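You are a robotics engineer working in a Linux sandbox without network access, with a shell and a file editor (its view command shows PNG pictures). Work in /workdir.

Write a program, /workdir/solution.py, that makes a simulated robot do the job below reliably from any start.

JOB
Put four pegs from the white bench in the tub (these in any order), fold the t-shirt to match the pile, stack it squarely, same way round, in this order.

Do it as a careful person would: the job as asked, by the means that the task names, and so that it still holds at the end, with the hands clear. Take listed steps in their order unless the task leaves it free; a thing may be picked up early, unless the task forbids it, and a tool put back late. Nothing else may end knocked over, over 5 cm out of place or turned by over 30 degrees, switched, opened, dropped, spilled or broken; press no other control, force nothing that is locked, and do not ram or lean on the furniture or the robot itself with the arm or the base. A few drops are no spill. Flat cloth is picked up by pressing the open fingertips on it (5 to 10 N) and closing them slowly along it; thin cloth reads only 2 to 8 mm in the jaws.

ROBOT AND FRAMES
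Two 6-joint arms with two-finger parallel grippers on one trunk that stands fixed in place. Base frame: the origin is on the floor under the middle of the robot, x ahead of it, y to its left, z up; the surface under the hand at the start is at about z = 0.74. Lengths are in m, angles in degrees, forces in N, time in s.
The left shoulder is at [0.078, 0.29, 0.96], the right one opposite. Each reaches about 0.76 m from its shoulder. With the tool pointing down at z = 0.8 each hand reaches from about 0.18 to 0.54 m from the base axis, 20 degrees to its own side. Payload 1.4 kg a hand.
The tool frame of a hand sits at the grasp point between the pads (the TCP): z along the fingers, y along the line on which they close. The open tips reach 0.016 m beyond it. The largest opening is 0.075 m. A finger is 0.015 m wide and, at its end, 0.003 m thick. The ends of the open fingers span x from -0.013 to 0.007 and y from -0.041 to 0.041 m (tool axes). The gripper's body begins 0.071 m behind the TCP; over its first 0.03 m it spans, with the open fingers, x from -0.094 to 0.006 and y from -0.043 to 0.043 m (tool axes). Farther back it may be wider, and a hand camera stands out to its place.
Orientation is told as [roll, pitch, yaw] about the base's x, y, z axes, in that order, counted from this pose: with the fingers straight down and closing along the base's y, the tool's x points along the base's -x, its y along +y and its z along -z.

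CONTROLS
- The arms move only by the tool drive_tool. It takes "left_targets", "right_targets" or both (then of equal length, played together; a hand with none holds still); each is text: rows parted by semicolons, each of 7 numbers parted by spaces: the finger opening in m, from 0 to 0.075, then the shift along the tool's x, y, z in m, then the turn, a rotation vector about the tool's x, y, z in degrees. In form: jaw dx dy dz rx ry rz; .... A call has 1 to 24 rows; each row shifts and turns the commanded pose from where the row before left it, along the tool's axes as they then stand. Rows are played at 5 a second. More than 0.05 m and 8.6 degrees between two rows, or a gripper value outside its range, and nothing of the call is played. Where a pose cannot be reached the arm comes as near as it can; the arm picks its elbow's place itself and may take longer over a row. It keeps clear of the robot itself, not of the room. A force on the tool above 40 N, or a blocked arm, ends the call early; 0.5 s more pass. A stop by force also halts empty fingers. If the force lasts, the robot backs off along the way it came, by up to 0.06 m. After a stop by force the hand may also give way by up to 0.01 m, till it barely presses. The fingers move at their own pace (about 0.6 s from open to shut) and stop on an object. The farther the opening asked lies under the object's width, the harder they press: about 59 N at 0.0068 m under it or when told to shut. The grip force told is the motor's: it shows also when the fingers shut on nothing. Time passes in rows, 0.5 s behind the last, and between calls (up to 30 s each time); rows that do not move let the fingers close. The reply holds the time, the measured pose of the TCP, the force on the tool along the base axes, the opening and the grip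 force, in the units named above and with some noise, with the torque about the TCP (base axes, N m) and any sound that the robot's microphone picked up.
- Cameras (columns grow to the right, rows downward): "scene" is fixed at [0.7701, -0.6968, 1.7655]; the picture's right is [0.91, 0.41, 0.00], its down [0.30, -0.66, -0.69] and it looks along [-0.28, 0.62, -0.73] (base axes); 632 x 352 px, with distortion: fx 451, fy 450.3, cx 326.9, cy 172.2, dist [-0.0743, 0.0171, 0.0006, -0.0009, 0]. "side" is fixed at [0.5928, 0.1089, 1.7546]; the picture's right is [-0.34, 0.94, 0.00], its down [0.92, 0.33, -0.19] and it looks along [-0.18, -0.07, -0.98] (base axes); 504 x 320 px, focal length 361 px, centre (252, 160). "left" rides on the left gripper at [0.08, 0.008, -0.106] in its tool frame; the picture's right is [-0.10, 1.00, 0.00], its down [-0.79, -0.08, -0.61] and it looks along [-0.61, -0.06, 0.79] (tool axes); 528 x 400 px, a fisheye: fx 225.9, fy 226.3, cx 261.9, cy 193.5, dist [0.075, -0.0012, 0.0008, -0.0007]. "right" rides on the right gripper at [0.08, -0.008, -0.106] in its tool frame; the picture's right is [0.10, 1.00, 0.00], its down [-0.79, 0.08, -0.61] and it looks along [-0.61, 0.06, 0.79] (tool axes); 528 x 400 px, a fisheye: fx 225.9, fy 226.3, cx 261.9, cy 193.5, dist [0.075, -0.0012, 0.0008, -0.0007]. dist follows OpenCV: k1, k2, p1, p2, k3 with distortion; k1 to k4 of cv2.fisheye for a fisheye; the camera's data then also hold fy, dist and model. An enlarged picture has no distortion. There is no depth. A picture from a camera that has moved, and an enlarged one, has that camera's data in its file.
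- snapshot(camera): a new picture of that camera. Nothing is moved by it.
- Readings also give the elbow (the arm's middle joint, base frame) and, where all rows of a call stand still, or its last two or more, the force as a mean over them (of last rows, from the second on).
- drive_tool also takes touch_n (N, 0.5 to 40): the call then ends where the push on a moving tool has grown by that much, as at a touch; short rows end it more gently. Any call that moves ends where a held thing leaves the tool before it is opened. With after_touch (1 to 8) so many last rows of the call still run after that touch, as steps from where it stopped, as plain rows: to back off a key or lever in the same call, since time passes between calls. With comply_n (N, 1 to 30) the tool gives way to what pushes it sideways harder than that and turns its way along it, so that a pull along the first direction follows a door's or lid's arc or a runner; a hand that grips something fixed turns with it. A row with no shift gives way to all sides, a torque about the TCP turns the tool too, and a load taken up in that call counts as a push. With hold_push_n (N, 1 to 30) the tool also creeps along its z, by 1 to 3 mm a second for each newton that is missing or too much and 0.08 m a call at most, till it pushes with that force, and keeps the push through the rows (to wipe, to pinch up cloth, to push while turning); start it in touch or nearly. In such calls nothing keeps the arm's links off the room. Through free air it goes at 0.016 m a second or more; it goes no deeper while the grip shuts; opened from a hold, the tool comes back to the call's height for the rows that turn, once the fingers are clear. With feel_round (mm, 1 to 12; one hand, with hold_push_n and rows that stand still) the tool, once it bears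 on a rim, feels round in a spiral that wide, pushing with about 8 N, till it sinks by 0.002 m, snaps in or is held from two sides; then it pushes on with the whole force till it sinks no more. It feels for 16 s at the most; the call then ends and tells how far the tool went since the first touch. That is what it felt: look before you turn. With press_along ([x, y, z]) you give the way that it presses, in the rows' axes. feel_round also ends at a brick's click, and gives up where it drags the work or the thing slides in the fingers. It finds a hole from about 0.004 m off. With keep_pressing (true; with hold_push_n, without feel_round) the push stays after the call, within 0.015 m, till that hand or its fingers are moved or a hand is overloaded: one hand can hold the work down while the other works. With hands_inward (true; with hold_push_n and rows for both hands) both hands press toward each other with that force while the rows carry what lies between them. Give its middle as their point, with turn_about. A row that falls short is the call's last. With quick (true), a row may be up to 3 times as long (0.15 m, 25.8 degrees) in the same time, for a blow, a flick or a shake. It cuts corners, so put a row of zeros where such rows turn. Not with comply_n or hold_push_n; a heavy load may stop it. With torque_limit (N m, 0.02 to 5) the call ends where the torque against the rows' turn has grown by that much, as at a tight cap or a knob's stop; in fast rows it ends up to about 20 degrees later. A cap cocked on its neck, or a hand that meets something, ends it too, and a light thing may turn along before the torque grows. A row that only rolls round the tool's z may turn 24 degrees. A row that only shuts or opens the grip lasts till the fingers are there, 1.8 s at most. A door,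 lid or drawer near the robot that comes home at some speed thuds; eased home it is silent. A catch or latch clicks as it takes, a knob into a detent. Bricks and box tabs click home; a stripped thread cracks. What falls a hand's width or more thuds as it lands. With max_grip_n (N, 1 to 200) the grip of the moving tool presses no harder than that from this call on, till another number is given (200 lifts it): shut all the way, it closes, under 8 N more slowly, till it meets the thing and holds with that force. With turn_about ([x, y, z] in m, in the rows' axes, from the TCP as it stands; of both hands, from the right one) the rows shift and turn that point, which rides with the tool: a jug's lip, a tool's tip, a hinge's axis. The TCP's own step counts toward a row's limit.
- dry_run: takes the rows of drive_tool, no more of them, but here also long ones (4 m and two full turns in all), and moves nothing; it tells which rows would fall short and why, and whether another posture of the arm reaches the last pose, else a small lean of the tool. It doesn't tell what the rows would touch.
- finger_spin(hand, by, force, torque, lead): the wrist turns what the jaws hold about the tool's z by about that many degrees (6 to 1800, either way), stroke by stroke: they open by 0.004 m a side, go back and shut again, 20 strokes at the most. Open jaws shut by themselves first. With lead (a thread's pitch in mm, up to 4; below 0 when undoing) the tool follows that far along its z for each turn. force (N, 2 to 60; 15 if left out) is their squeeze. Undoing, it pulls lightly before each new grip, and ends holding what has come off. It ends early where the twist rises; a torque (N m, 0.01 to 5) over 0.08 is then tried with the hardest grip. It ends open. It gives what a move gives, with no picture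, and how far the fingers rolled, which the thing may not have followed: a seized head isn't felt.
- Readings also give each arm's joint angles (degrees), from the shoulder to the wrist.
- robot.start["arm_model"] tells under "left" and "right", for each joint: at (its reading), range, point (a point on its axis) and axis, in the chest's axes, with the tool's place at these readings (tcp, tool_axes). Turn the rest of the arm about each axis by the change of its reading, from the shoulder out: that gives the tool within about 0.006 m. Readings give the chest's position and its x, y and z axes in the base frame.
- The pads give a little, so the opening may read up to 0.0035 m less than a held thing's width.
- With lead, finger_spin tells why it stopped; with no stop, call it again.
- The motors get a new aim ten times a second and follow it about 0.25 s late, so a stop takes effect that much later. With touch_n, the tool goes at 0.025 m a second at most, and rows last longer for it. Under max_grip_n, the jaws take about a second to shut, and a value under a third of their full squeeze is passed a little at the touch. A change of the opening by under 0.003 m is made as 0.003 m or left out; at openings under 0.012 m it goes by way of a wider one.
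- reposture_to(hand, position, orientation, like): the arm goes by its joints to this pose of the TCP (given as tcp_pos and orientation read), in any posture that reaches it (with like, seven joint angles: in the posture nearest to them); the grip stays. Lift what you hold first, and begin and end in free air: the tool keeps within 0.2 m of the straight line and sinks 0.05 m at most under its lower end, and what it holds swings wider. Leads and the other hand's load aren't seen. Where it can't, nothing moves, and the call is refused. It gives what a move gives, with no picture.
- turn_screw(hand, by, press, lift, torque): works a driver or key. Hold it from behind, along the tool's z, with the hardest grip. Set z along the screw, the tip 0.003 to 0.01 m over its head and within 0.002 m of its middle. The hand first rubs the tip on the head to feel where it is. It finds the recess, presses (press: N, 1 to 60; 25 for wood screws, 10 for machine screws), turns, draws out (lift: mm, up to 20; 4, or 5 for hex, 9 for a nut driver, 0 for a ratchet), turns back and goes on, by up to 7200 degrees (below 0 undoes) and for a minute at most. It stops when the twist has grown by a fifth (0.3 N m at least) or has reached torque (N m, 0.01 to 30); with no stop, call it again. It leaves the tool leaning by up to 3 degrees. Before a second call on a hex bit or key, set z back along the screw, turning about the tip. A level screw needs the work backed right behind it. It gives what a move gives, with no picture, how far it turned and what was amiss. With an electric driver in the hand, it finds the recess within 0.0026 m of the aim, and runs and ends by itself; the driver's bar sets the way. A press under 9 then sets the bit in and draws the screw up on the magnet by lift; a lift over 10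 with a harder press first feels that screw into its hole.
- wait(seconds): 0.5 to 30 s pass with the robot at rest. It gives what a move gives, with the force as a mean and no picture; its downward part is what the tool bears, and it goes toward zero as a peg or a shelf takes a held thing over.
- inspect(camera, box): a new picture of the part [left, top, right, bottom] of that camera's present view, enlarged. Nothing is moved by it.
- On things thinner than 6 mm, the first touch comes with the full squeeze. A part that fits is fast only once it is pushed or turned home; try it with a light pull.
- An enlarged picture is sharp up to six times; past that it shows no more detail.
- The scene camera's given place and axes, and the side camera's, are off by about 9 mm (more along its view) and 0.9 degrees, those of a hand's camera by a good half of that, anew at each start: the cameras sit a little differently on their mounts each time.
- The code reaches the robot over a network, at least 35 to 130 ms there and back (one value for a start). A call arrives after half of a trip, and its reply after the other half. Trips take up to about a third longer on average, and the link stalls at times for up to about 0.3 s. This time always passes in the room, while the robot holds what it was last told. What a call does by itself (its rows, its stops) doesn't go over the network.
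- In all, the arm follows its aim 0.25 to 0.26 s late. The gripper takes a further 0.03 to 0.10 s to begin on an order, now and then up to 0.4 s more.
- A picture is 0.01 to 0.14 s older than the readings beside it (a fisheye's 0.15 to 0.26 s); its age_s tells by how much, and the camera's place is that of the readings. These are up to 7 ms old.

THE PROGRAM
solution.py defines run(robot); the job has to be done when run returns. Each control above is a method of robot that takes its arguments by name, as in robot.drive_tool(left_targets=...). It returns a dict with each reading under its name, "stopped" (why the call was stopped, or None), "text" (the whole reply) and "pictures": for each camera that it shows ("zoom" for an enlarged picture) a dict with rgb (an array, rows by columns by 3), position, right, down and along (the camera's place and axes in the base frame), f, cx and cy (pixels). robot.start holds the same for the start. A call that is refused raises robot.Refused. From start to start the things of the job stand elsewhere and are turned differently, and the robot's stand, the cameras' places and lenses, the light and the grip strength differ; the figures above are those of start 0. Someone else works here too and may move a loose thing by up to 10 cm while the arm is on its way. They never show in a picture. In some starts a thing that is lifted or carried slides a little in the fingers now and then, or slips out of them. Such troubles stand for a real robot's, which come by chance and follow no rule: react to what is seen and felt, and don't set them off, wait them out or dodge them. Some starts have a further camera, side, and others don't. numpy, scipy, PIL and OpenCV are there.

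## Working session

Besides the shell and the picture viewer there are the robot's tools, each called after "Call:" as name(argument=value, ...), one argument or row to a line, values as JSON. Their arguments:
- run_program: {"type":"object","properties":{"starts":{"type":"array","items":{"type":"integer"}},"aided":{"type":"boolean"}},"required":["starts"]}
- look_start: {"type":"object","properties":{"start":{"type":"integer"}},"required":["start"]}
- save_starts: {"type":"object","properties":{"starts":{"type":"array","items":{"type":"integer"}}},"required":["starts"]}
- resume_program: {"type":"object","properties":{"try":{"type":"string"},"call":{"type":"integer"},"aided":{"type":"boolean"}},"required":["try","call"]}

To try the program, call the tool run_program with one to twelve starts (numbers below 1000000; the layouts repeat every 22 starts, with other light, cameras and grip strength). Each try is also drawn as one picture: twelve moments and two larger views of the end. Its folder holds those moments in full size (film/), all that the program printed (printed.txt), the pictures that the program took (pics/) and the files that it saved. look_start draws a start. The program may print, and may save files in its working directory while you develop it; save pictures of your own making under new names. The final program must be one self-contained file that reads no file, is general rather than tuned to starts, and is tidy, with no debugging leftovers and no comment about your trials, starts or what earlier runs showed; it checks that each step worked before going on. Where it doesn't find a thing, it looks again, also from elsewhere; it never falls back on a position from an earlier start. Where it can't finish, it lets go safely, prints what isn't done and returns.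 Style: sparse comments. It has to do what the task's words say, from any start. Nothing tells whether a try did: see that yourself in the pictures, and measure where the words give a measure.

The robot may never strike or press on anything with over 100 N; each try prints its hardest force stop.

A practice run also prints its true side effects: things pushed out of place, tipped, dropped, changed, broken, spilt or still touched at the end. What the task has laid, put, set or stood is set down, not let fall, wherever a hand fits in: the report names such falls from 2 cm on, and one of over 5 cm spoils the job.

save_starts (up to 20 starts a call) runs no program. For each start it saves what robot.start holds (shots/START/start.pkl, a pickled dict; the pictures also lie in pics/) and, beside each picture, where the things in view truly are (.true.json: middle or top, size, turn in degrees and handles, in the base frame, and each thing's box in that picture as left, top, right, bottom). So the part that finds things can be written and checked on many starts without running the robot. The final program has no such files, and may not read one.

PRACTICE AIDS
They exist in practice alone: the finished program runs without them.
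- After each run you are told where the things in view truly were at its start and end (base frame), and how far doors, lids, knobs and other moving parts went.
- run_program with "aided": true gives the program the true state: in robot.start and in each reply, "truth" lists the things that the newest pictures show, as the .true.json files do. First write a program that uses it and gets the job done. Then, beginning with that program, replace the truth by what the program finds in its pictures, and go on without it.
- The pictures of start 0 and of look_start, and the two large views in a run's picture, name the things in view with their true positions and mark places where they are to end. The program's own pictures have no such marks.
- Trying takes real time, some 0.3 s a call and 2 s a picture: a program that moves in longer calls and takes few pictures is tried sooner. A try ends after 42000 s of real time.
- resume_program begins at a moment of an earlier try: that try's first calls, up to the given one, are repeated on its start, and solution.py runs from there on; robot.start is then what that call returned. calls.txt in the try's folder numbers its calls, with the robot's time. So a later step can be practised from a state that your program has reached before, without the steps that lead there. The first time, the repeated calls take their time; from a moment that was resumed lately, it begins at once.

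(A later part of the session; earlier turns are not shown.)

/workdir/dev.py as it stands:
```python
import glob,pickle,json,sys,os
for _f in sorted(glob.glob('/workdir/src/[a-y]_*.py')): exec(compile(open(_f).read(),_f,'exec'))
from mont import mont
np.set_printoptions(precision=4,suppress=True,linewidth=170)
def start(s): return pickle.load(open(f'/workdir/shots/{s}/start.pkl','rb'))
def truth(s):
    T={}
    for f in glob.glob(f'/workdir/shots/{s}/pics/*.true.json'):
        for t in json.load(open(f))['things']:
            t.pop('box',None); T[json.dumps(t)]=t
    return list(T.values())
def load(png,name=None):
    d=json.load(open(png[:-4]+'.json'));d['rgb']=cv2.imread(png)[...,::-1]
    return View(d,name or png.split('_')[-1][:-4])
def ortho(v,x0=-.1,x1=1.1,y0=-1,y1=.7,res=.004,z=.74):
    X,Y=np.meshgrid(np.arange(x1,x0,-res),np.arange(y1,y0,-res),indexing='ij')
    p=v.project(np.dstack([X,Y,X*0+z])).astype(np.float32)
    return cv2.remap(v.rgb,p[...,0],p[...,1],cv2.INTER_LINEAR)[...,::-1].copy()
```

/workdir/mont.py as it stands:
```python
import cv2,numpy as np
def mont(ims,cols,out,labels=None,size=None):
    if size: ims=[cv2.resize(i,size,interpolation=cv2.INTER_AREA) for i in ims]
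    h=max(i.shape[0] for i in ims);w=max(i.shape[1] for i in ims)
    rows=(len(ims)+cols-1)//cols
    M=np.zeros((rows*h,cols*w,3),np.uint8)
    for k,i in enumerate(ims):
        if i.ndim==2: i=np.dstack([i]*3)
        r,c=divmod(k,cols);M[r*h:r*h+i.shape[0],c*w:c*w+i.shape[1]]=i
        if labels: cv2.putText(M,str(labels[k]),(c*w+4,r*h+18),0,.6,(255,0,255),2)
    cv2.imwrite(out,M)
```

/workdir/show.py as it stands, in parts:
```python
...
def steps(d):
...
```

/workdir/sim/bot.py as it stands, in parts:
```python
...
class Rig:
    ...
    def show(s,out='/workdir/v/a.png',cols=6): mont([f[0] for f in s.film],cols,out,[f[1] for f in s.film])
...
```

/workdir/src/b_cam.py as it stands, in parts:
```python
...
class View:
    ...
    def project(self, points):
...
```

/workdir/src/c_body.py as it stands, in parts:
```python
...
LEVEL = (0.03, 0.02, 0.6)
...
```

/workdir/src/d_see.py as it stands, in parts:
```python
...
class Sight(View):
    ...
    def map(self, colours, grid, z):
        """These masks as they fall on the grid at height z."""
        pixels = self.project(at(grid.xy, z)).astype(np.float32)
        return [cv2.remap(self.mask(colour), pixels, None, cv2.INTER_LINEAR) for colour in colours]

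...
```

View /workdir/v/a.png

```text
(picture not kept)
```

```bash
cd /workdir
cat sim/cloth.py | cut -c1-250; sed -n 8,80p sim/bot.py | cut -c1-250; cat sim/t2.py | cut -c1-220 | head -24
```

```text
import numpy as np, cv2
from scipy.spatial import Delaunay
from scipy.sparse.csgraph import dijkstra
from scipy.sparse import coo_matrix
from jit import Mod
SRC='''
def vt():
    p=P[i0];a=P[i1];ab=P[i2]-a;ac=P[i3]-a;ap=p-a
    d1=dot(ab,ap);d2=dot(ac,ap);bb=dot(ab,ab);bc=dot(ab,ac);cc=dot(ac,ac)
    den=1.0/max(bb*cc-bc*bc,1e-14);s=(cc*d1-bc*d2)*den;t=(bb*d2-bc*d1)*den
    if s<0.0 or t<0.0 or s+t>1.0:
        s1=min(max(d1/bb,0.0),1.0);t2=min(max(d2/cc,0.0),1.0);ee_=bb+cc-bc-bc;g=d2-d1-bc+bb;t3=min(max(g/ee_,0.0),1.0)
        f1=s1*(s1*bb-d1-d1);f2=t2*(t2*cc-d2-d2);f3=bb-d1-d1+t3*(t3*ee_-g-g)
        if f1<=f2 and f1<=f3: s=s1;t=0.0
        elif f2<=f3: s=0.0;t=t2
        else: s=1.0-t3;t=t3
    d=ap-ab*s-ac*t;w0=1.0;w1=s+t-1.0;w2=-s;w3=-t;inner=1
def ee():
    a=P[i0];ab=P[i1]-a;p=P[i2];ac=P[i3]-p;ap=a-p
    bb=dot(ab,ab);cc=dot(ac,ac);bc=dot(ab,ac);d1=dot(ab,ap);d2=dot(ac,ap)
    s=min(max((bc*d2-d1*cc)/max(bb*cc-bc*bc,1e-13),0.0),1.0);t=min(max((bc*s+d2)/cc,0.0),1.0);s=min(max((bc*t-d1)/bb,0.0),1.0)
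    d=ap+ab*s-ac*t;w0=1.0-s;w1=s;w2=t-1.0;w3=-t;inner=0
    if min(min(s,t),1.0-max(s,t))>0.04: inner=1
def add():
    if dot(d,d)<REACH2 and nc<MAXC:
        C[nc,0]=i0;C[nc,1]=i1;C[nc,2]=i2;C[nc,3]=i3;NEXT[nc]=0;nc+=1
def broad():
    nc=0
    for i in range(N):
        k=0;q=P[i];B0[i]=q
        for j in range(N):
            r=P[j]-q
            if not anyless(NEARV,abs(r)):
                if dot(r,r)<NEAR2 and k<400: NB[i,k]=j;k+=1
        NN[i]=k
    for i in range(NT):
        LO[i]=min(P[T[i,0]],min(P[T[i,1]],P[T[i,2]]))-REACH;HI[i]=max(P[T[i,0]],max(P[T[i,1]],P[T[i,2]]))+REACH
    for i0 in range(N):
        q=P[i0]
        for k in range(NN[i0]):
            j=NB[i0,k]
            for m in range(TS[j],TS[j+1]):
                if anyless(q,LO[m])|anyless(HI[m],q): continue
                i1=T[m,0];i2=T[m,1];i3=T[m,2]
                if i0!=i1 and i0!=i2 and i0!=i3: vt();add()
    nvt=nc
    for i in range(NE):
        LO[i]=min(P[E[i,0]],P[E[i,1]]);HI[i]=max(P[E[i,0]],P[E[i,1]])+REACH
    for i in range(NE):
        i0=E[i,0];i1=E[i,1];lo=LO[i];hi=HI[i]
        for k in range(NN[i0]):
            j=NB[i0,k]
            if j<=i0 or j==i1: continue
            for m in range(ES[j],ES[j+1]):
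                if anyless(hi,LO[m])|anyless(HI[m],lo): continue
                i2=j;i3=E[m,1]
                if i3!=i1: ee();add()
def narrow():
    na=0
    for c in range(nc):
        if NEXT[c]>tick: continue
        i0=C[c,0];i1=C[c,1];i2=C[c,2];i3=C[c,3]
        if c<nvt: vt()
        else: ee()
        l=sqrt(dot(d,d))+1e-9;r=V[i0]*w0+V[i1]*w1+V[i2]*w2+V[i3]*w3;sp=sqrt(dot(r,r))*h
        if l>TH+0.0007+sp*2.0:
            NEXT[c]=tick+int((l-TH)/(sp+0.00025));continue
        if inner==0:
            NEXT[c]=tick+min(int(0.002/(sp+0.0002)),8);continue
        w=w0*w0*W[i0]+w1*w1*W[i1]+w2*w2*W[i2]+w3*w3*W[i3]
        if w<0.25: continue
        A[na]=c;AN[na]=d/l;AW[na]=w0*EX+w1*EY+w2*EZ+w3*EW;AI[na]=1.0/w;AT[na]=min(l+0.0002,TH);na+=1
def contacts():
    for k in range(na):
        c=A[k];i0=C[c,0];i1=C[c,1];i2=C[c,2];i3=C[c,3];w=AW[k];w0=w.x;w1=w.y;w2=w.z;w3=w.w;n=AN[k]
        d=X[i0]*w0+X[i1]*w1+X[i2]*w2+X[i3]*w3;pen=AT[k]-dot(d,n)
        if pen<=0.0: continue
        r=d-(P[i0]*w0+P[i1]*w1+P[i2]*w2+P[i3]*w3);r=r-n*dot(r,n)
        q=(n*pen-r*min(mu*pen/sqrt(dot(r,r)+1e-20),1.0))*AI[k]
        X[i0]+=q*w0*W[i0];X[i1]+=q*w1*W[i1];X[i2]+=q*w2*W[i2];X[i3]+=q*w3*W[i3]
def push():
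    r=x-P[i];r=r-n*dot(r,n);x=x+n*pen-r*min(fr*pen/sqrt(dot(r,r)+1e-20),1.0)
def world():
    for i in range(N):
        if W[i]==0.0: continue
        x=X[i]
        for j in range(ncap):
            a=CAP[j,0];r=x-a
            if anyless(CAPV,abs(r)): continue
            ab=CAP[j,1];s=min(max(dot(r,ab)/dot(ab,ab),0.0),1.0);r=r-ab*s;l=sqrt(dot(r,r))+1e-9;pen=CAP[j,2].x+CAP[j,2].y*s-l
            if pen>0.0: x=x+r*(min(pen,0.0006)/l)
        for j in range(nbox):
            r=x-BOX[j,0];hi=BOX[j,3]
            if r.z>hi.z: continue
            q=dot(r,BOX[j,1])*EX+dot(r,BOX[j,2])*EY+r*EZ;g=hi-abs(q)
            if anyless(g,ZERO): continue
            fr=BOX[j,4]
            if g.z<=min(g.x,g.y): pen=g.z;n=EZ*(q.z/abs(q.z))
            elif g.x<g.y: pen=g.x;n=BOX[j,1]*(q.x/abs(q.x));fr=0.1
            else: pen=g.y;n=BOX[j,2]*(q.y/abs(q.y));fr=0.1
            push();TOUCH[j]+=1
        X[i]=x
def edges():
    for k in range(NE):
        i0=EO[k,0];i1=EO[k,1];d=X[i1]-X[i0];l=sqrt(dot(d,d))+1e-9;g=l-EL[k];w0=W[i0];w1=W[i1]
        d=d*(max(g,g*soft)/(l*(w0+w1+alpha)));X[i0]+=d*w0;X[i1]-=d*w1
def pins():
    for k in range(npin):
        i0=PV[k,0];i1=PV[k,1];i2=PV[k,2];w=PB[k];w0=w.x;w1=w.y;w2=w.z
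        q=(PC[k]-X[i0]*w0-X[i1]*w1-X[i2]*w2)/dot(w,w);X[i0]+=q*w0;X[i1]+=q*w1;X[i2]+=q*w2
def step():
    for it in range(nstep):
        for k in range(npin): PC[k]+=(PG[k]-PC[k])/float(nstep-it)
        far=0.0
        for i in range(N):
            x=X[i];P[i]=x;r=x-B0[i];far=max(far,dot(r,r))
            if W[i]==0.0: X[i]=x+(G[i]-x)/float(nstep-it)
            else:
                v=V[i];n=NRM[i];s=dot(v,n);v=(v-n*(s*abs(s)*drag*h)-EZ*9.81*h)*(1.0-damp*h);X[i]=x+v*h*min(2.0/sqrt(dot(v,v)+1e-9),1.0)
        if (tick&1)==0:
            if tick>=fresh+60 or (far>MOVE2 and tick>=fresh+10): broad();fresh=tick
            narrow()
        for k in range(NH):
            i0=H[k,0];i1=H[k,1];i2=H[k,2];i3=H[k,3];w=HK[k];w0=w.x;w1=w.y;w2=w.z;w3=w.w;x=X[i0]
            q=((X[i1]-x)*w1+(X[i2]-x)*w2+(X[i3]-x)*w3)*bend+(V[i0]*w0+V[i1]*w1+V[i2]*w2+V[i3]*w3)*visc
            X[i0]-=q*w0*W[i0];X[i1]-=q*w1*W[i1];X[i2]-=q*w2*W[i2];X[i3]-=q*w3*W[i3]
        pins();edges();pins();edges();pins();world();contacts();world();contacts();world()
        for i in range(N): V[i]=(X[i]-P[i])/h
        tick+=1
def raster():
    for m in range(nrt):
        i0=RT[m,0];i1=RT[m,1];i2=RT[m,2];a=RP[i0];ab=RP[i1]-a;ac=RP[i2]-a;lo=min(a,min(RP[i1],RP[i2]));hi=max(a,max(RP[i1],RP[i2]))
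        den=ab.x*ac.y-ab.y*ac.x
        if lo.x<-5000.0 or abs(den)<1e-6: continue
        for j in range(max(int(lo.y)+1,0),min(int(hi.y)+1,rh)):
            for i in range(max(int(lo.x)+1,0),min(int(hi.x)+1,rw)):
                d1=float(i)-a.x;d2=float(j)-a.y;s=(d1*ac.y-d2*ac.x)/den;t=(d2*ab.x-d1*ab.y)/den
                if min(min(s,t),1.0-s-t)<-0.0001: continue
                l=a.z+ab.z*s+ac.z*t;k=j*rw+i
                if l<ZB[k]: ZB[k]=l;ID[k]=m;AB[k]=RA[i0]*(1.0-s-t)+RA[i1]*s+RA[i2]*t
'''
def mesh(sp=.025):
    half=[(0,.46,0),(.177,.46,1),(.175,.197,1),(.211,.208,0),(.269,.116,1),(.151,.041,1),(.055,0,0),(.03,.016,0),(0,.02,0)]
    B=[]
    for k,(a,b) in enumerate(zip(half,half[1:])):
        n=max(1,round(np.hypot(a[0]-b[0],a[1]-b[1])/sp))
        for i in range(n): B.append((a[0]+(b[0]-a[0])*i/n,a[1]+(b[1]-a[1])*i/n,a[2] or(i==0 and k>0 and half[k-1][2])))
    B=np.array(B+[half[-1]]+[(-u,d,s) for u,d,s in B[:0:-1]],float);poly=B[:,:2].astype(np.float32)
    I=[((i+j%2/2)*sp,.46-j*sp*.866) for j in range(30) for i in range(-15,15)];I=[p for p in I if cv2.pointPolygonTest(poly,p,True)>.48*sp]
    U=np.vstack([B[:,:2],I]);T=Delaunay(U).simplices;cr=lambda a,b:a[...,0]*b[...,1]-a[...,1]*b[...,0]
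    T=np.array([t for t in T if cv2.pointPolygonTest(poly,tuple(U[t].mean(0)),True)>.0012])
    seam=np.r_[B[:,2]>0,np.zeros(len(I),bool)];twin=np.arange(len(U));twin[~seam]=len(U)+np.arange((~seam).sum())
    face=np.r_[np.where(seam,0,1),-np.ones((~seam).sum())];TB=twin[T][:,::-1];TB=TB[(TB>=len(U)).any(1)]
    return np.vstack([U,U[~seam]]),np.vstack([T,TB]),face,np.r_[np.ones(len(T),bool),np.zeros(len(TB),bool)]
class Cloth:
    def __init__(s,c=.016,mu=.5,soft=.01,sp=.025):
        s.U,T,s.face,front=mesh(sp);U=s.U;N=s.N=len(U)
        T=np.array([np.roll(t,-t.argmin()) for t in T]);o=np.argsort(T[:,0],kind='stable');T=s.T=T[o];s.front=front[o]
        ed={}
        for t,f in zip(T,s.front):
            for k in range(3): ed.setdefault(tuple(sorted((t[k],t[k-1]))),[]).append((t[k-2],f))
        E=s.E=np.array(sorted(ed));H=[];K=[]
        area=lambda a,b,c:abs(np.linalg.det([U[b]-U[a],U[c]-U[a]]))/2
        cot=lambda a,b,c:(U[b]-U[a])@(U[c]-U[a])/(2*area(a,b,c))
        for(a,b),o in ed.items():
            for f in(0,1):
                w=[v for v,g in o if g==f]
                if len(w)==2:
                    p,q=w;k=np.array([cot(b,a,p)+cot(b,a,q),cot(a,b,p)+cot(a,b,q),-cot(a,b,p)-cot(b,a,p),-cot(a,b,q)-cot(b,a,q)])
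                    H.append((a,b,p,q));K.append(k/np.sqrt(area(a,b,p)+area(a,b,q)))
        m=s.m=Mod();f,i=np.float32,np.int32;MC=200000;A=m.array
        for k in('X','P','V','G','B0','NRM'): setattr(s,k,A(k,N,f,1))
        s.W=A('W',N,f);s.W[:]=1;A('T',T.shape,i)[:]=T;A('E',E.shape,i)[:]=E;A('NB',(N,400),i);A('NN',N,i)
        rng=np.random.default_rng(0);EO=E[rng.permutation(len(E))];A('EO',E.shape,i)[:]=EO;A('EL',len(E),f)[:]=np.linalg.norm(U[EO[:,0]]-U[EO[:,1]],axis=1)
        A('TS',N+1,i)[:]=np.searchsorted(T[:,0],np.arange(N+1));A('ES',N+1,i)[:]=np.searchsorted(E[:,0],np.arange(N+1))
        o=rng.permutation(len(H));A('H',(len(H),4),i)[:]=np.array(H)[o];A('HK',len(H),f,1)[:]=np.array(K)[o];A('LO',len(E),f,1);A('HI',len(E),f,1)
        A('C',(MC,4),i);A('NEXT',MC,i);A('A',MC,i);A('AN',MC,f,1);A('AW',MC,f,1);A('AI',MC,f);A('AT',MC,f)
        s.PV=A('PV',(64,3),i);s.PB=A('PB',64,f,1);s.PC=A('PC',64,f,1);s.PG=A('PG',64,f,1)
        s.CAP=A('CAP',(16,3),f,1);s.BOX=A('BOX',(8,5),f,1);s.TOUCH=A('TOUCH',8,i)
        s.RT=A('RT',(20000,3),i);s.RP=A('RP',20000,f,1);s.RA=A('RA',20000,f,1);s.ZB=A('ZB',700000,f);s.ID=A('ID',700000,i);s.AB=A('AB',700000,f,1)
        s.h=h=.001;av=sum(area(*t) for t in T)/N
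        m.set(npin=0,i0=0,i1=0,i2=0,i3=0,nc=0,tick=0,fresh=-99,nstep=1,ncap=0,nbox=0,h=h,mu=mu,soft=soft,alpha=.2,drag=1.5,damp=1.5,x=0.,fr=0.,nrt=0,rh=0,rw=0,bend=c**3*9.81/av*h*h,visc=2e-9)
        R=.009
        m.compile(SRC,N=N,NT=len(T),NE=len(E),NH=len(H),MAXC=MC,TH=.0025,REACH=R,REACH2=R*R,MOVE2=.004**2,NEARV=.056,NEAR2=.056**2,CAPV=.13,ZERO=0.,
                  EX=(1.,0.,0.,0.),EY=(0.,1.,0.,0.),EZ=(0.,0.,1.,0.),EW=(0.,0.,0.,1.))
        D=np.linalg.norm(U[:,None]-U,axis=2);s.geo=dijkstra(np.where((D<.06)&(s.face[:,None]*s.face>=0),D,0))
    def boxes(s,L):
        for k,(c,yaw,half,mu) in enumerate(L):
            a=np.radians(yaw);s.BOX[k,:4,:3]=[c,[np.cos(a),np.sin(a),0],[-np.sin(a),np.cos(a),0],np.array(half)+.0012];s.BOX[k,4]=mu
        s.m.set(nbox=len(L))
    def place(s,X): s.X[:,:3]=X;s.V[:]=0;s.W[:]=1;s.m.set(fresh=-99,tick=0)
    def flat(s,xy,yaw,up=1,z=.746):
        a=np.radians(yaw);ax=np.array([np.cos(a),np.sin(a)]);side=np.array([ax[1],-ax[0]])*up
        s.place(np.c_[np.array(xy)+s.U[:,:1]*side+(.23-s.U[:,1:])*ax,z+.002*s.face*up])
    def normals(s):
        X=s.X[:,:3];n=np.cross(X[s.T[:,1]]-X[s.T[:,0]],X[s.T[:,2]]-X[s.T[:,0]])*np.where(s.front,1,-1)[:,None]
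        N=np.stack([np.bincount(s.T.ravel(),np.repeat(n[:,k],3),s.N) for k in range(3)],1);return N/(np.linalg.norm(N,axis=1,keepdims=True)+1e-12)
    def run(s,n):
        s.NRM[:,:3]=s.normals();s.m.set(nstep=n);s.m.step()
    def draw(s,pix,depth,attr,T,w,h):
        n=len(pix);s.RP[:n,:2]=pix;s.RP[:n,2]=depth;s.RA[:n]=attr;s.RT[:len(T)]=T;s.ZB[:w*h]=99;s.ID[:w*h]=-1;s.m.set(nrt=len(T),rw=int(w),rh=int(h));s.m.raster()
        return s.ZB[:w*h].reshape(h,w),s.ID[:w*h].reshape(h,w),s.AB[:w*h].reshape(h,w,4)
    def picture(s,res=.003,box=(.15,.85,-.75,.4),tilt=0):
        X=s.X[:,:3].astype(float);a=np.radians(tilt);xm=(box[0]+box[1])/2;x=xm+(X[:,0]-xm)*np.cos(a)+(X[:,2]-.74-.2*np.sin(a))*np.sin(a);dep=2-X[:,2]*np.cos(a)+X[:,0]*np.sin(a)
        Z,I,A=s.draw(np.c_[(box[3]-X[:,1])/res,(box[1]-x)/res],dep,np.c_[s.U,.45+.55*abs(s.normals()@[-.3,.35,.89]),X[:,2]],s.T,int((box[3]-box[2])/res),int((box[1]-box[0])/res))
        return np.where((I>=0)[...,None],s.colour(Z,I,A,.008/res),215).astype(np.uint8)[...,::-1].copy()
    def colour(s,Z,I,A,blur):
        tex=cv2.remap(TEX,(A[...,0]+.3)*1000,A[...,1]*1000+np.where(s.front[np.minimum(I,len(s.T)-1)],0,500).astype(np.float32),cv2.INTER_LINEAR)
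        m=(I>=0).astype(np.float32);B=cv2.GaussianBlur(Z*m,(0,0),blur)/(cv2.GaussianBlur(m,(0,0),blur)+1e-6)
        return tex*(A[...,2]*np.clip(1-(Z-B)*70,.45,1))[...,None]
TEX=np.zeros((1000,600,3),np.uint8);TEX[:]=(48,120,118)
def fish(im,cx,cy,k=1.):
    for dx,dy,col in((8,-38,(215,215,200)),(-8,0,(205,170,60)),(6,37,(215,215,200))):
        x,y=cx+dx*k,cy+dy*k;cv2.ellipse(im,(int(x-11*k),int(y)),(int(57*k),int(17*k)),0,0,360,col,-1)
        cv2.fillPoly(im,[(np.array([[38,0],[68,-17],[60,0],[68,17]])*k+[x,y]).astype(np.int32)],col)
fish(TEX,300,152);cv2.ellipse(TEX,(300,0),(62,55),0,0,180,(30,85,85),3)
class Rig:
    """cloth + two floating grippers"""
    def __init__(s,near=.27,pile=((.48,-.58),0),seed=0,left=.55,byaw=0,**kw):
        s.c=Cloth(**kw);s.rng=np.random.default_rng(seed);s.near=near;s.pile=Frame(*pile);s.t=0;s.awake=1.;s.film=[];s.every=None;s.depth=None;s.tub=None;s.pegs=[];s.got={}
        s.bench=Frame(Frame((0,0),byaw).world([near+.42,left-.72]),byaw);s.setboxes()
        s.cmd={h:[np.array([.3,SIGN[h]*.3,1.3]),DOWNWARD.copy(),OPEN] for h in HANDS};s.p={h:list(v) for h,v in s.cmd.items()};s.f={h:s.cmd[h][0].copy() for h in HANDS}
        s.pin={h:[] for h in HANDS};s.closing={h:False for h in HANDS};s.ten=np.zeros(3);s.geo=9;s.press={h:0 for h in HANDS}
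    def setboxes(s): s.c.boxes([(at(s.bench.origin,.64),s.bench.yaw,[.42,.72,.1],.5),(at(s.pile.origin,.72),s.pile.yaw,[.122,.1075,.061],.6),([0,0,.87],0,[.125,.38,.03],.3)]+([(at(s.tub.origin,.72),s.tub.yaw,[.065,.055,.07],.3)] if s.tub else []))
    def layers(s,xy):
        X=s.c.X[:,:3].astype(float);T=s.c.T;a=X[T[:,0],:2];u=X[T[:,1],:2]-a;v=X[T[:,2],:2]-a;d=xy-a;den=u[:,0]*v[:,1]-u[:,1]*v[:,0]+1e-15
        p=(d[:,0]*v[:,1]-d[:,1]*v[:,0])/den;q=(u[:,0]*d[:,1]-u[:,1]*d[:,0])/den;B=np.c_[1-p-q,p,q]
        return sorted([(B[t]@X[T[t],2],t,B[t],(u[t],v[t],den[t])) for t in np.where(B.min(1)>=0)[0]],key=lambda l:-l[0])
    def floor(s,xy): return .781 if (abs(s.pile.local(xy))<[.122,.1075]).all() else .74
    def grab(s,h):
        pos,ax,jaw=s.p[h];F=s.hf(h);z=(pos+ax[:,2]*TIP)[2]
        for f in s.pegs+[s.tub]:
            if f and((z<.756 and(abs(f.local(F.origin))<[.035,.015]).all()) if f is not s.tub else(z<.785 and abs((abs(f.local(F.origin))-[.065,.055]).max())<.018)):
                s.got[h]=(f,F.local(f.origin),f.yaw-F.yaw,.0027 if f is s.tub else .014);return
        tips=[pos+ax[:,2]*TIP+ax[:,1]*k*jaw/2 for k in(-1,0,1)]
        L=[[l for l in s.layers(t[:2]) if l[0]>t[2]-.012] for t in tips];n=[len(l) for l in L]
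        if max(n)==0: return
        if min(n[0],n[2])==0 and max(n[0],n[2])>0: k=0 if n[0] else 2;take=s.depth or 8
        else: k=1 if n[1] else 0;take=s.depth or s.rng.choice([2,2,3,4])
        for i,(z,t,b,(u,v,den)) in enumerate(L[k][:take]):
            d=ax[:2,0]*.006;p=(d[0]*v[1]-d[1]*v[0])/den;q=(u[0]*d[1]-u[1]*d[0])/den;db=np.array([-p-q,p,q])
            for e in((-1,1) if abs(db).max()<.45 else(0,)):
                w=b+e*db;x=w@s.c.X[s.c.T[t],:3];o=ax.T@(x-pos)-[0,(k-1)*jaw/2,0]
                s.pin[h].append(dict(v=s.c.T[t],w=w,o=o,k=k-1,i=i,end=np.array([e*.006,0,TIP-.002])+[0,(k-1)*-.003*i,-.003*(min(take,n[k])-1-i)*(k==1)]))
        if all(s.pin.values()):
            s.geo=min(max(norm(a['w']@s.c.U[a['v']]-b['w']@s.c.U[b['v']]),a['w']@s.c.geo[np.ix_(a['v'],b['v'])]@b['w']-.005) for a in s.pin['left'] for b in s.pin['right'])
    def hf(s,h): p,a,_=s.p[h];return Frame(p+a[:,2]*TIP,heading(a[:,1]))
    def rigid(s):
        for h,(f,xy,yaw,w) in list(s.got.items()):
            R=[(g,f.local(g.origin),g.yaw-f.yaw) for g in s.pegs if f is s.tub and norm(g.origin-f.origin)<.055];F=s.hf(h);f.__init__(F.world(xy),F.yaw+yaw)
            for g,o,y in R: g.__init__(f.world(o),f.yaw+y)
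            if s.cmd[h][2]>w+.004 and s.cmd[h][2]>s.p[h][2]: del s.got[h];s.setboxes()
        for h in HANDS:
            p,a,j=s.p[h];t=p+a[:,2]*TIP;d=t[:2]-s.__dict__.setdefault('lt',{}).get(h,t)[:2];s.lt[h]=t;L=s.pile.local(t);g=np.array([.122,.1075])-abs(L)
            if s.pin[h] or t[2]>.785: continue
            for f in s.pegs:
                if h not in s.got and j<.008 and t[2]<.755 and(abs(f.local(t))<[.039,.01]).all(): f.origin=f.origin+d
            if g.min()>.02 and s.press[h]>2: pass
            elif t[2]<.775 and -.008<g.min()<.02: k=g.argmin();n=-s.pile.axes[k]*np.sign(L[k]);d=d*(d@n>0)
            else: continue
            on=(abs(s.pile.local(s.c.X[:,:2]))<.14).all(1).mean()>.8;s.pile.origin=s.pile.origin+d;s.setboxes()
            if on: s.c.X[:,:2]+=d
    def held(s,h): return np.mean([p['w']@s.c.U[p['v']] for p in s.pin[h][:2]],0) if s.pin[h] else None
    def tick(s):
        c=s.c;s.t+=.025;pos={}
        for h in HANDS:
            s.f[h]=s.f[h]+(s.cmd[h][0]-s.f[h])*.2;pos[h]=s.f[h].copy();ax=s.p[h][1]=s.p[h][1]@turn(turn_of(s.p[h][1].T@s.cmd[h][1])*.2)
            low=pos[h]+ax[:,2]*TIP;pen=s.floor(low)+.002-(low[2]-abs(ax[2,1])*s.p[h][2]/2-abs(ax[2,0])*.008);s.press[h]=max(pen,0)*500;pos[h][2]+=max(pen,0)
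        d=pos['left']-pos['right'];T=max(norm(d)-s.geo,0)/(2/500+1/600) if all(s.pin.values()) else 0;s.ten=unit(d)*T
        for h in HANDS:
            s.p[h][0]=pos[h]-SIGN[h]*s.ten/500;j=s.p[h][2];g=s.cmd[h][2]
            if g<j-.002 and not s.closing[h] and not s.pin[h]: s.closing[h]=True;s.grab(h)
            if g>=j-1e-4: s.closing[h]=False
            if g>j+.002 and j>.012 and s.pin[h]: s.pin[h]=[];s.awake=1.5
            s.p[h][2]=j+np.clip(g-j,-.0015 if s.pin[h] else -.003,.003)
        n=0;s.rigid()
        for h in HANDS:
            p,ax,j=s.p[h]
            for q in s.pin[h]:
                q['o']+=np.clip(q['end']-q['o'],-.0006,.0006);c.PV[n]=q['v'];c.PB[n,:3]=q['w'];c.PC[n]=q['w']@c.X[q['v']];c.PG[n,:3]=p+ax@(q['o']+[0,q['k']*j/2,0]);n+=1
        k=0
        for h in HANDS:
            p,ax,j=s.p[h]
            for a,b,r0,r1 in([[-.012,j/2,-.025],[-.04,j/2,-.07],.008,.03],[[-.012,-j/2,-.025],[-.04,-j/2,-.07],.008,.03],[[-.044,0,-.1],[-.044,0,-.17],.045,.04],[[.087,0,-.116],[0,0,-.118],.018,.01]):
                if norm(c.X[:,:3]-p-ax@a).min()<.09: c.CAP[k,:,:3]=[p+ax@a,ax@(np.array(b)-a),[r0,r1-r0,0]];k+=1
        if n: s.awake=1.5
        if s.awake>0: s.awake-=.025;c.m.set(npin=n,ncap=k);c.run(25)
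        if s.every and int(s.t/s.every)!=int((s.t-.025)/s.every) and s.awake>0: s.snap()
    def snap(s,label=None,tilt=0,res=.004):
from bot import *
def pinch(r,P,jaw=.04):
    g=lambda z,j:{h:(at(p,z),facing(a),j) for h,(p,a) in P.items()}
    r.move(g(.85,jaw),.3);r.move({},.5);r.move(g(.75,jaw),.3);r.move({},.5);r.move(g(.755,0),.8)
def path(r,P,secs):
    n=len(next(iter(P.values())))
    for i in range(n): r.move({h:(np.array(p[i][:3]),r.cmd[h][1] if len(p[i])<4 else facing(p[i][3])) for h,p in P.items()},secs/n)
def let(r):
    r.move({},.4);H=[h for h in HANDS if r.pin[h]];r.move({h:(*r.cmd[h][:2],.04) for h in H},.4);r.move({h:(r.cmd[h][0]+UP*.3,r.cmd[h][1]) for h in H},1)
def arc(a,b,hgt,z=.775,n=12):
    s=np.linspace(0,np.pi,n+1)[1:];k=(1-np.cos(s))/2;return np.c_[a+(b-a)*k[:,None],.758+(z-.758)*k+hgt*np.sin(s)]
if __name__=='__main__':
    r=Rig();r.c.flat((.55,0),90,-1);r.move({},.5);r.snap();F=Frame((.55,.23),-90)
    for sg in(-1,1):
        A={'left':F.world([.105,sg*.225]),'right':F.world([.45,sg*.167])}
        pinch(r,{'left':(A['left'],-sg*32),'right':(A['right'],sg*45)})
        B={'left':F.world([.105,sg*(.215-.225+.012)]),'right':F.world([.45,sg*(.215-.167+.012)])}
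        path(r,{h:arc(A[h],B[h],.3*norm(A[h]-B[h])) for h in A},2);r.snap();let(r);r.snap()
    np.save('/workdir/tmp/strip.npy',r.c.X[:,:3]);X=r.c.X[:,:3].copy()
    for hg in(.06,.11,.17):
        r.c.place(X);a=F.world([.03,0]);pinch(r,{'right':(a,0)});P=arc(a,F.world([.44,0]),hg)
        path(r,{'right':P[:7]},1.7);r.snap(tilt=70);path(r,{'right':P[7:]},1.3);let(r);r.snap(str(hg));print(r.score(Frame(F.world([.345,0]),-90)))
        np.save('/workdir/tmp/packet%d.npy'%(hg*100),r.c.X[:,:3])
    r.show(cols=5)
```

```bash
cd /workdir; cat > tmp/s2.py <<'E'
import sys;sys.argv=['x']
exec(open('/workdir/show.py').read().split("if __name__")[0])
ims=[];L=[]
for d in(0,17,11):
    last=None
    for s in steps(f'runs/014_start{d}'):
        if s['label']=='hang' and last in('side','hem'):
            v=s['sights'][0];c=v.project([.42,.04,1.06]).astype(int);im=cv2.getRectSubPix(v.rgb,(300,260),tuple(map(float,c)))[...,::-1];ims.append(np.ascontiguousarray(im));L.append(f'{d} {last}')
        last=s['label']
mont(ims[:18],6,'/workdir/v/a.png',L[:18])
E
PYTHONPATH=$PYTHONPATH:. python3 tmp/s2.py; sed -n '168,192p' runs/014_start14/calls.txt | tr '\n' ';'; echo; which python3; echo $PYTHONPATH
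```

```text
168 270.4 s snapshot;169 280.8 s drive_tool;170 284.3 s drive_tool;171 287.3 s drive_tool;172 287.4 s snapshot;173 287.5 s snapshot;174 287.6 s snapshot;175 287.7 s snapshot;176 299.3 s drive_tool;177 313.6 s drive_tool;178 317.8 s drive_tool;179 317.8 s snapshot;180 317.9 s snapshot;181 318.0 s snapshot;182 318.1 s snapshot;183 323.5 s drive_tool;184 328.6 s drive_tool;185 328.7 s snapshot;186 328.8 s snapshot;187 328.9 s snapshot;188 329.0 s snapshot;189 332.6 s drive_tool;190 342.2 s drive_tool;191 345.5 s drive_tool;192 345.6 s snapshot;
/bin/python3
```

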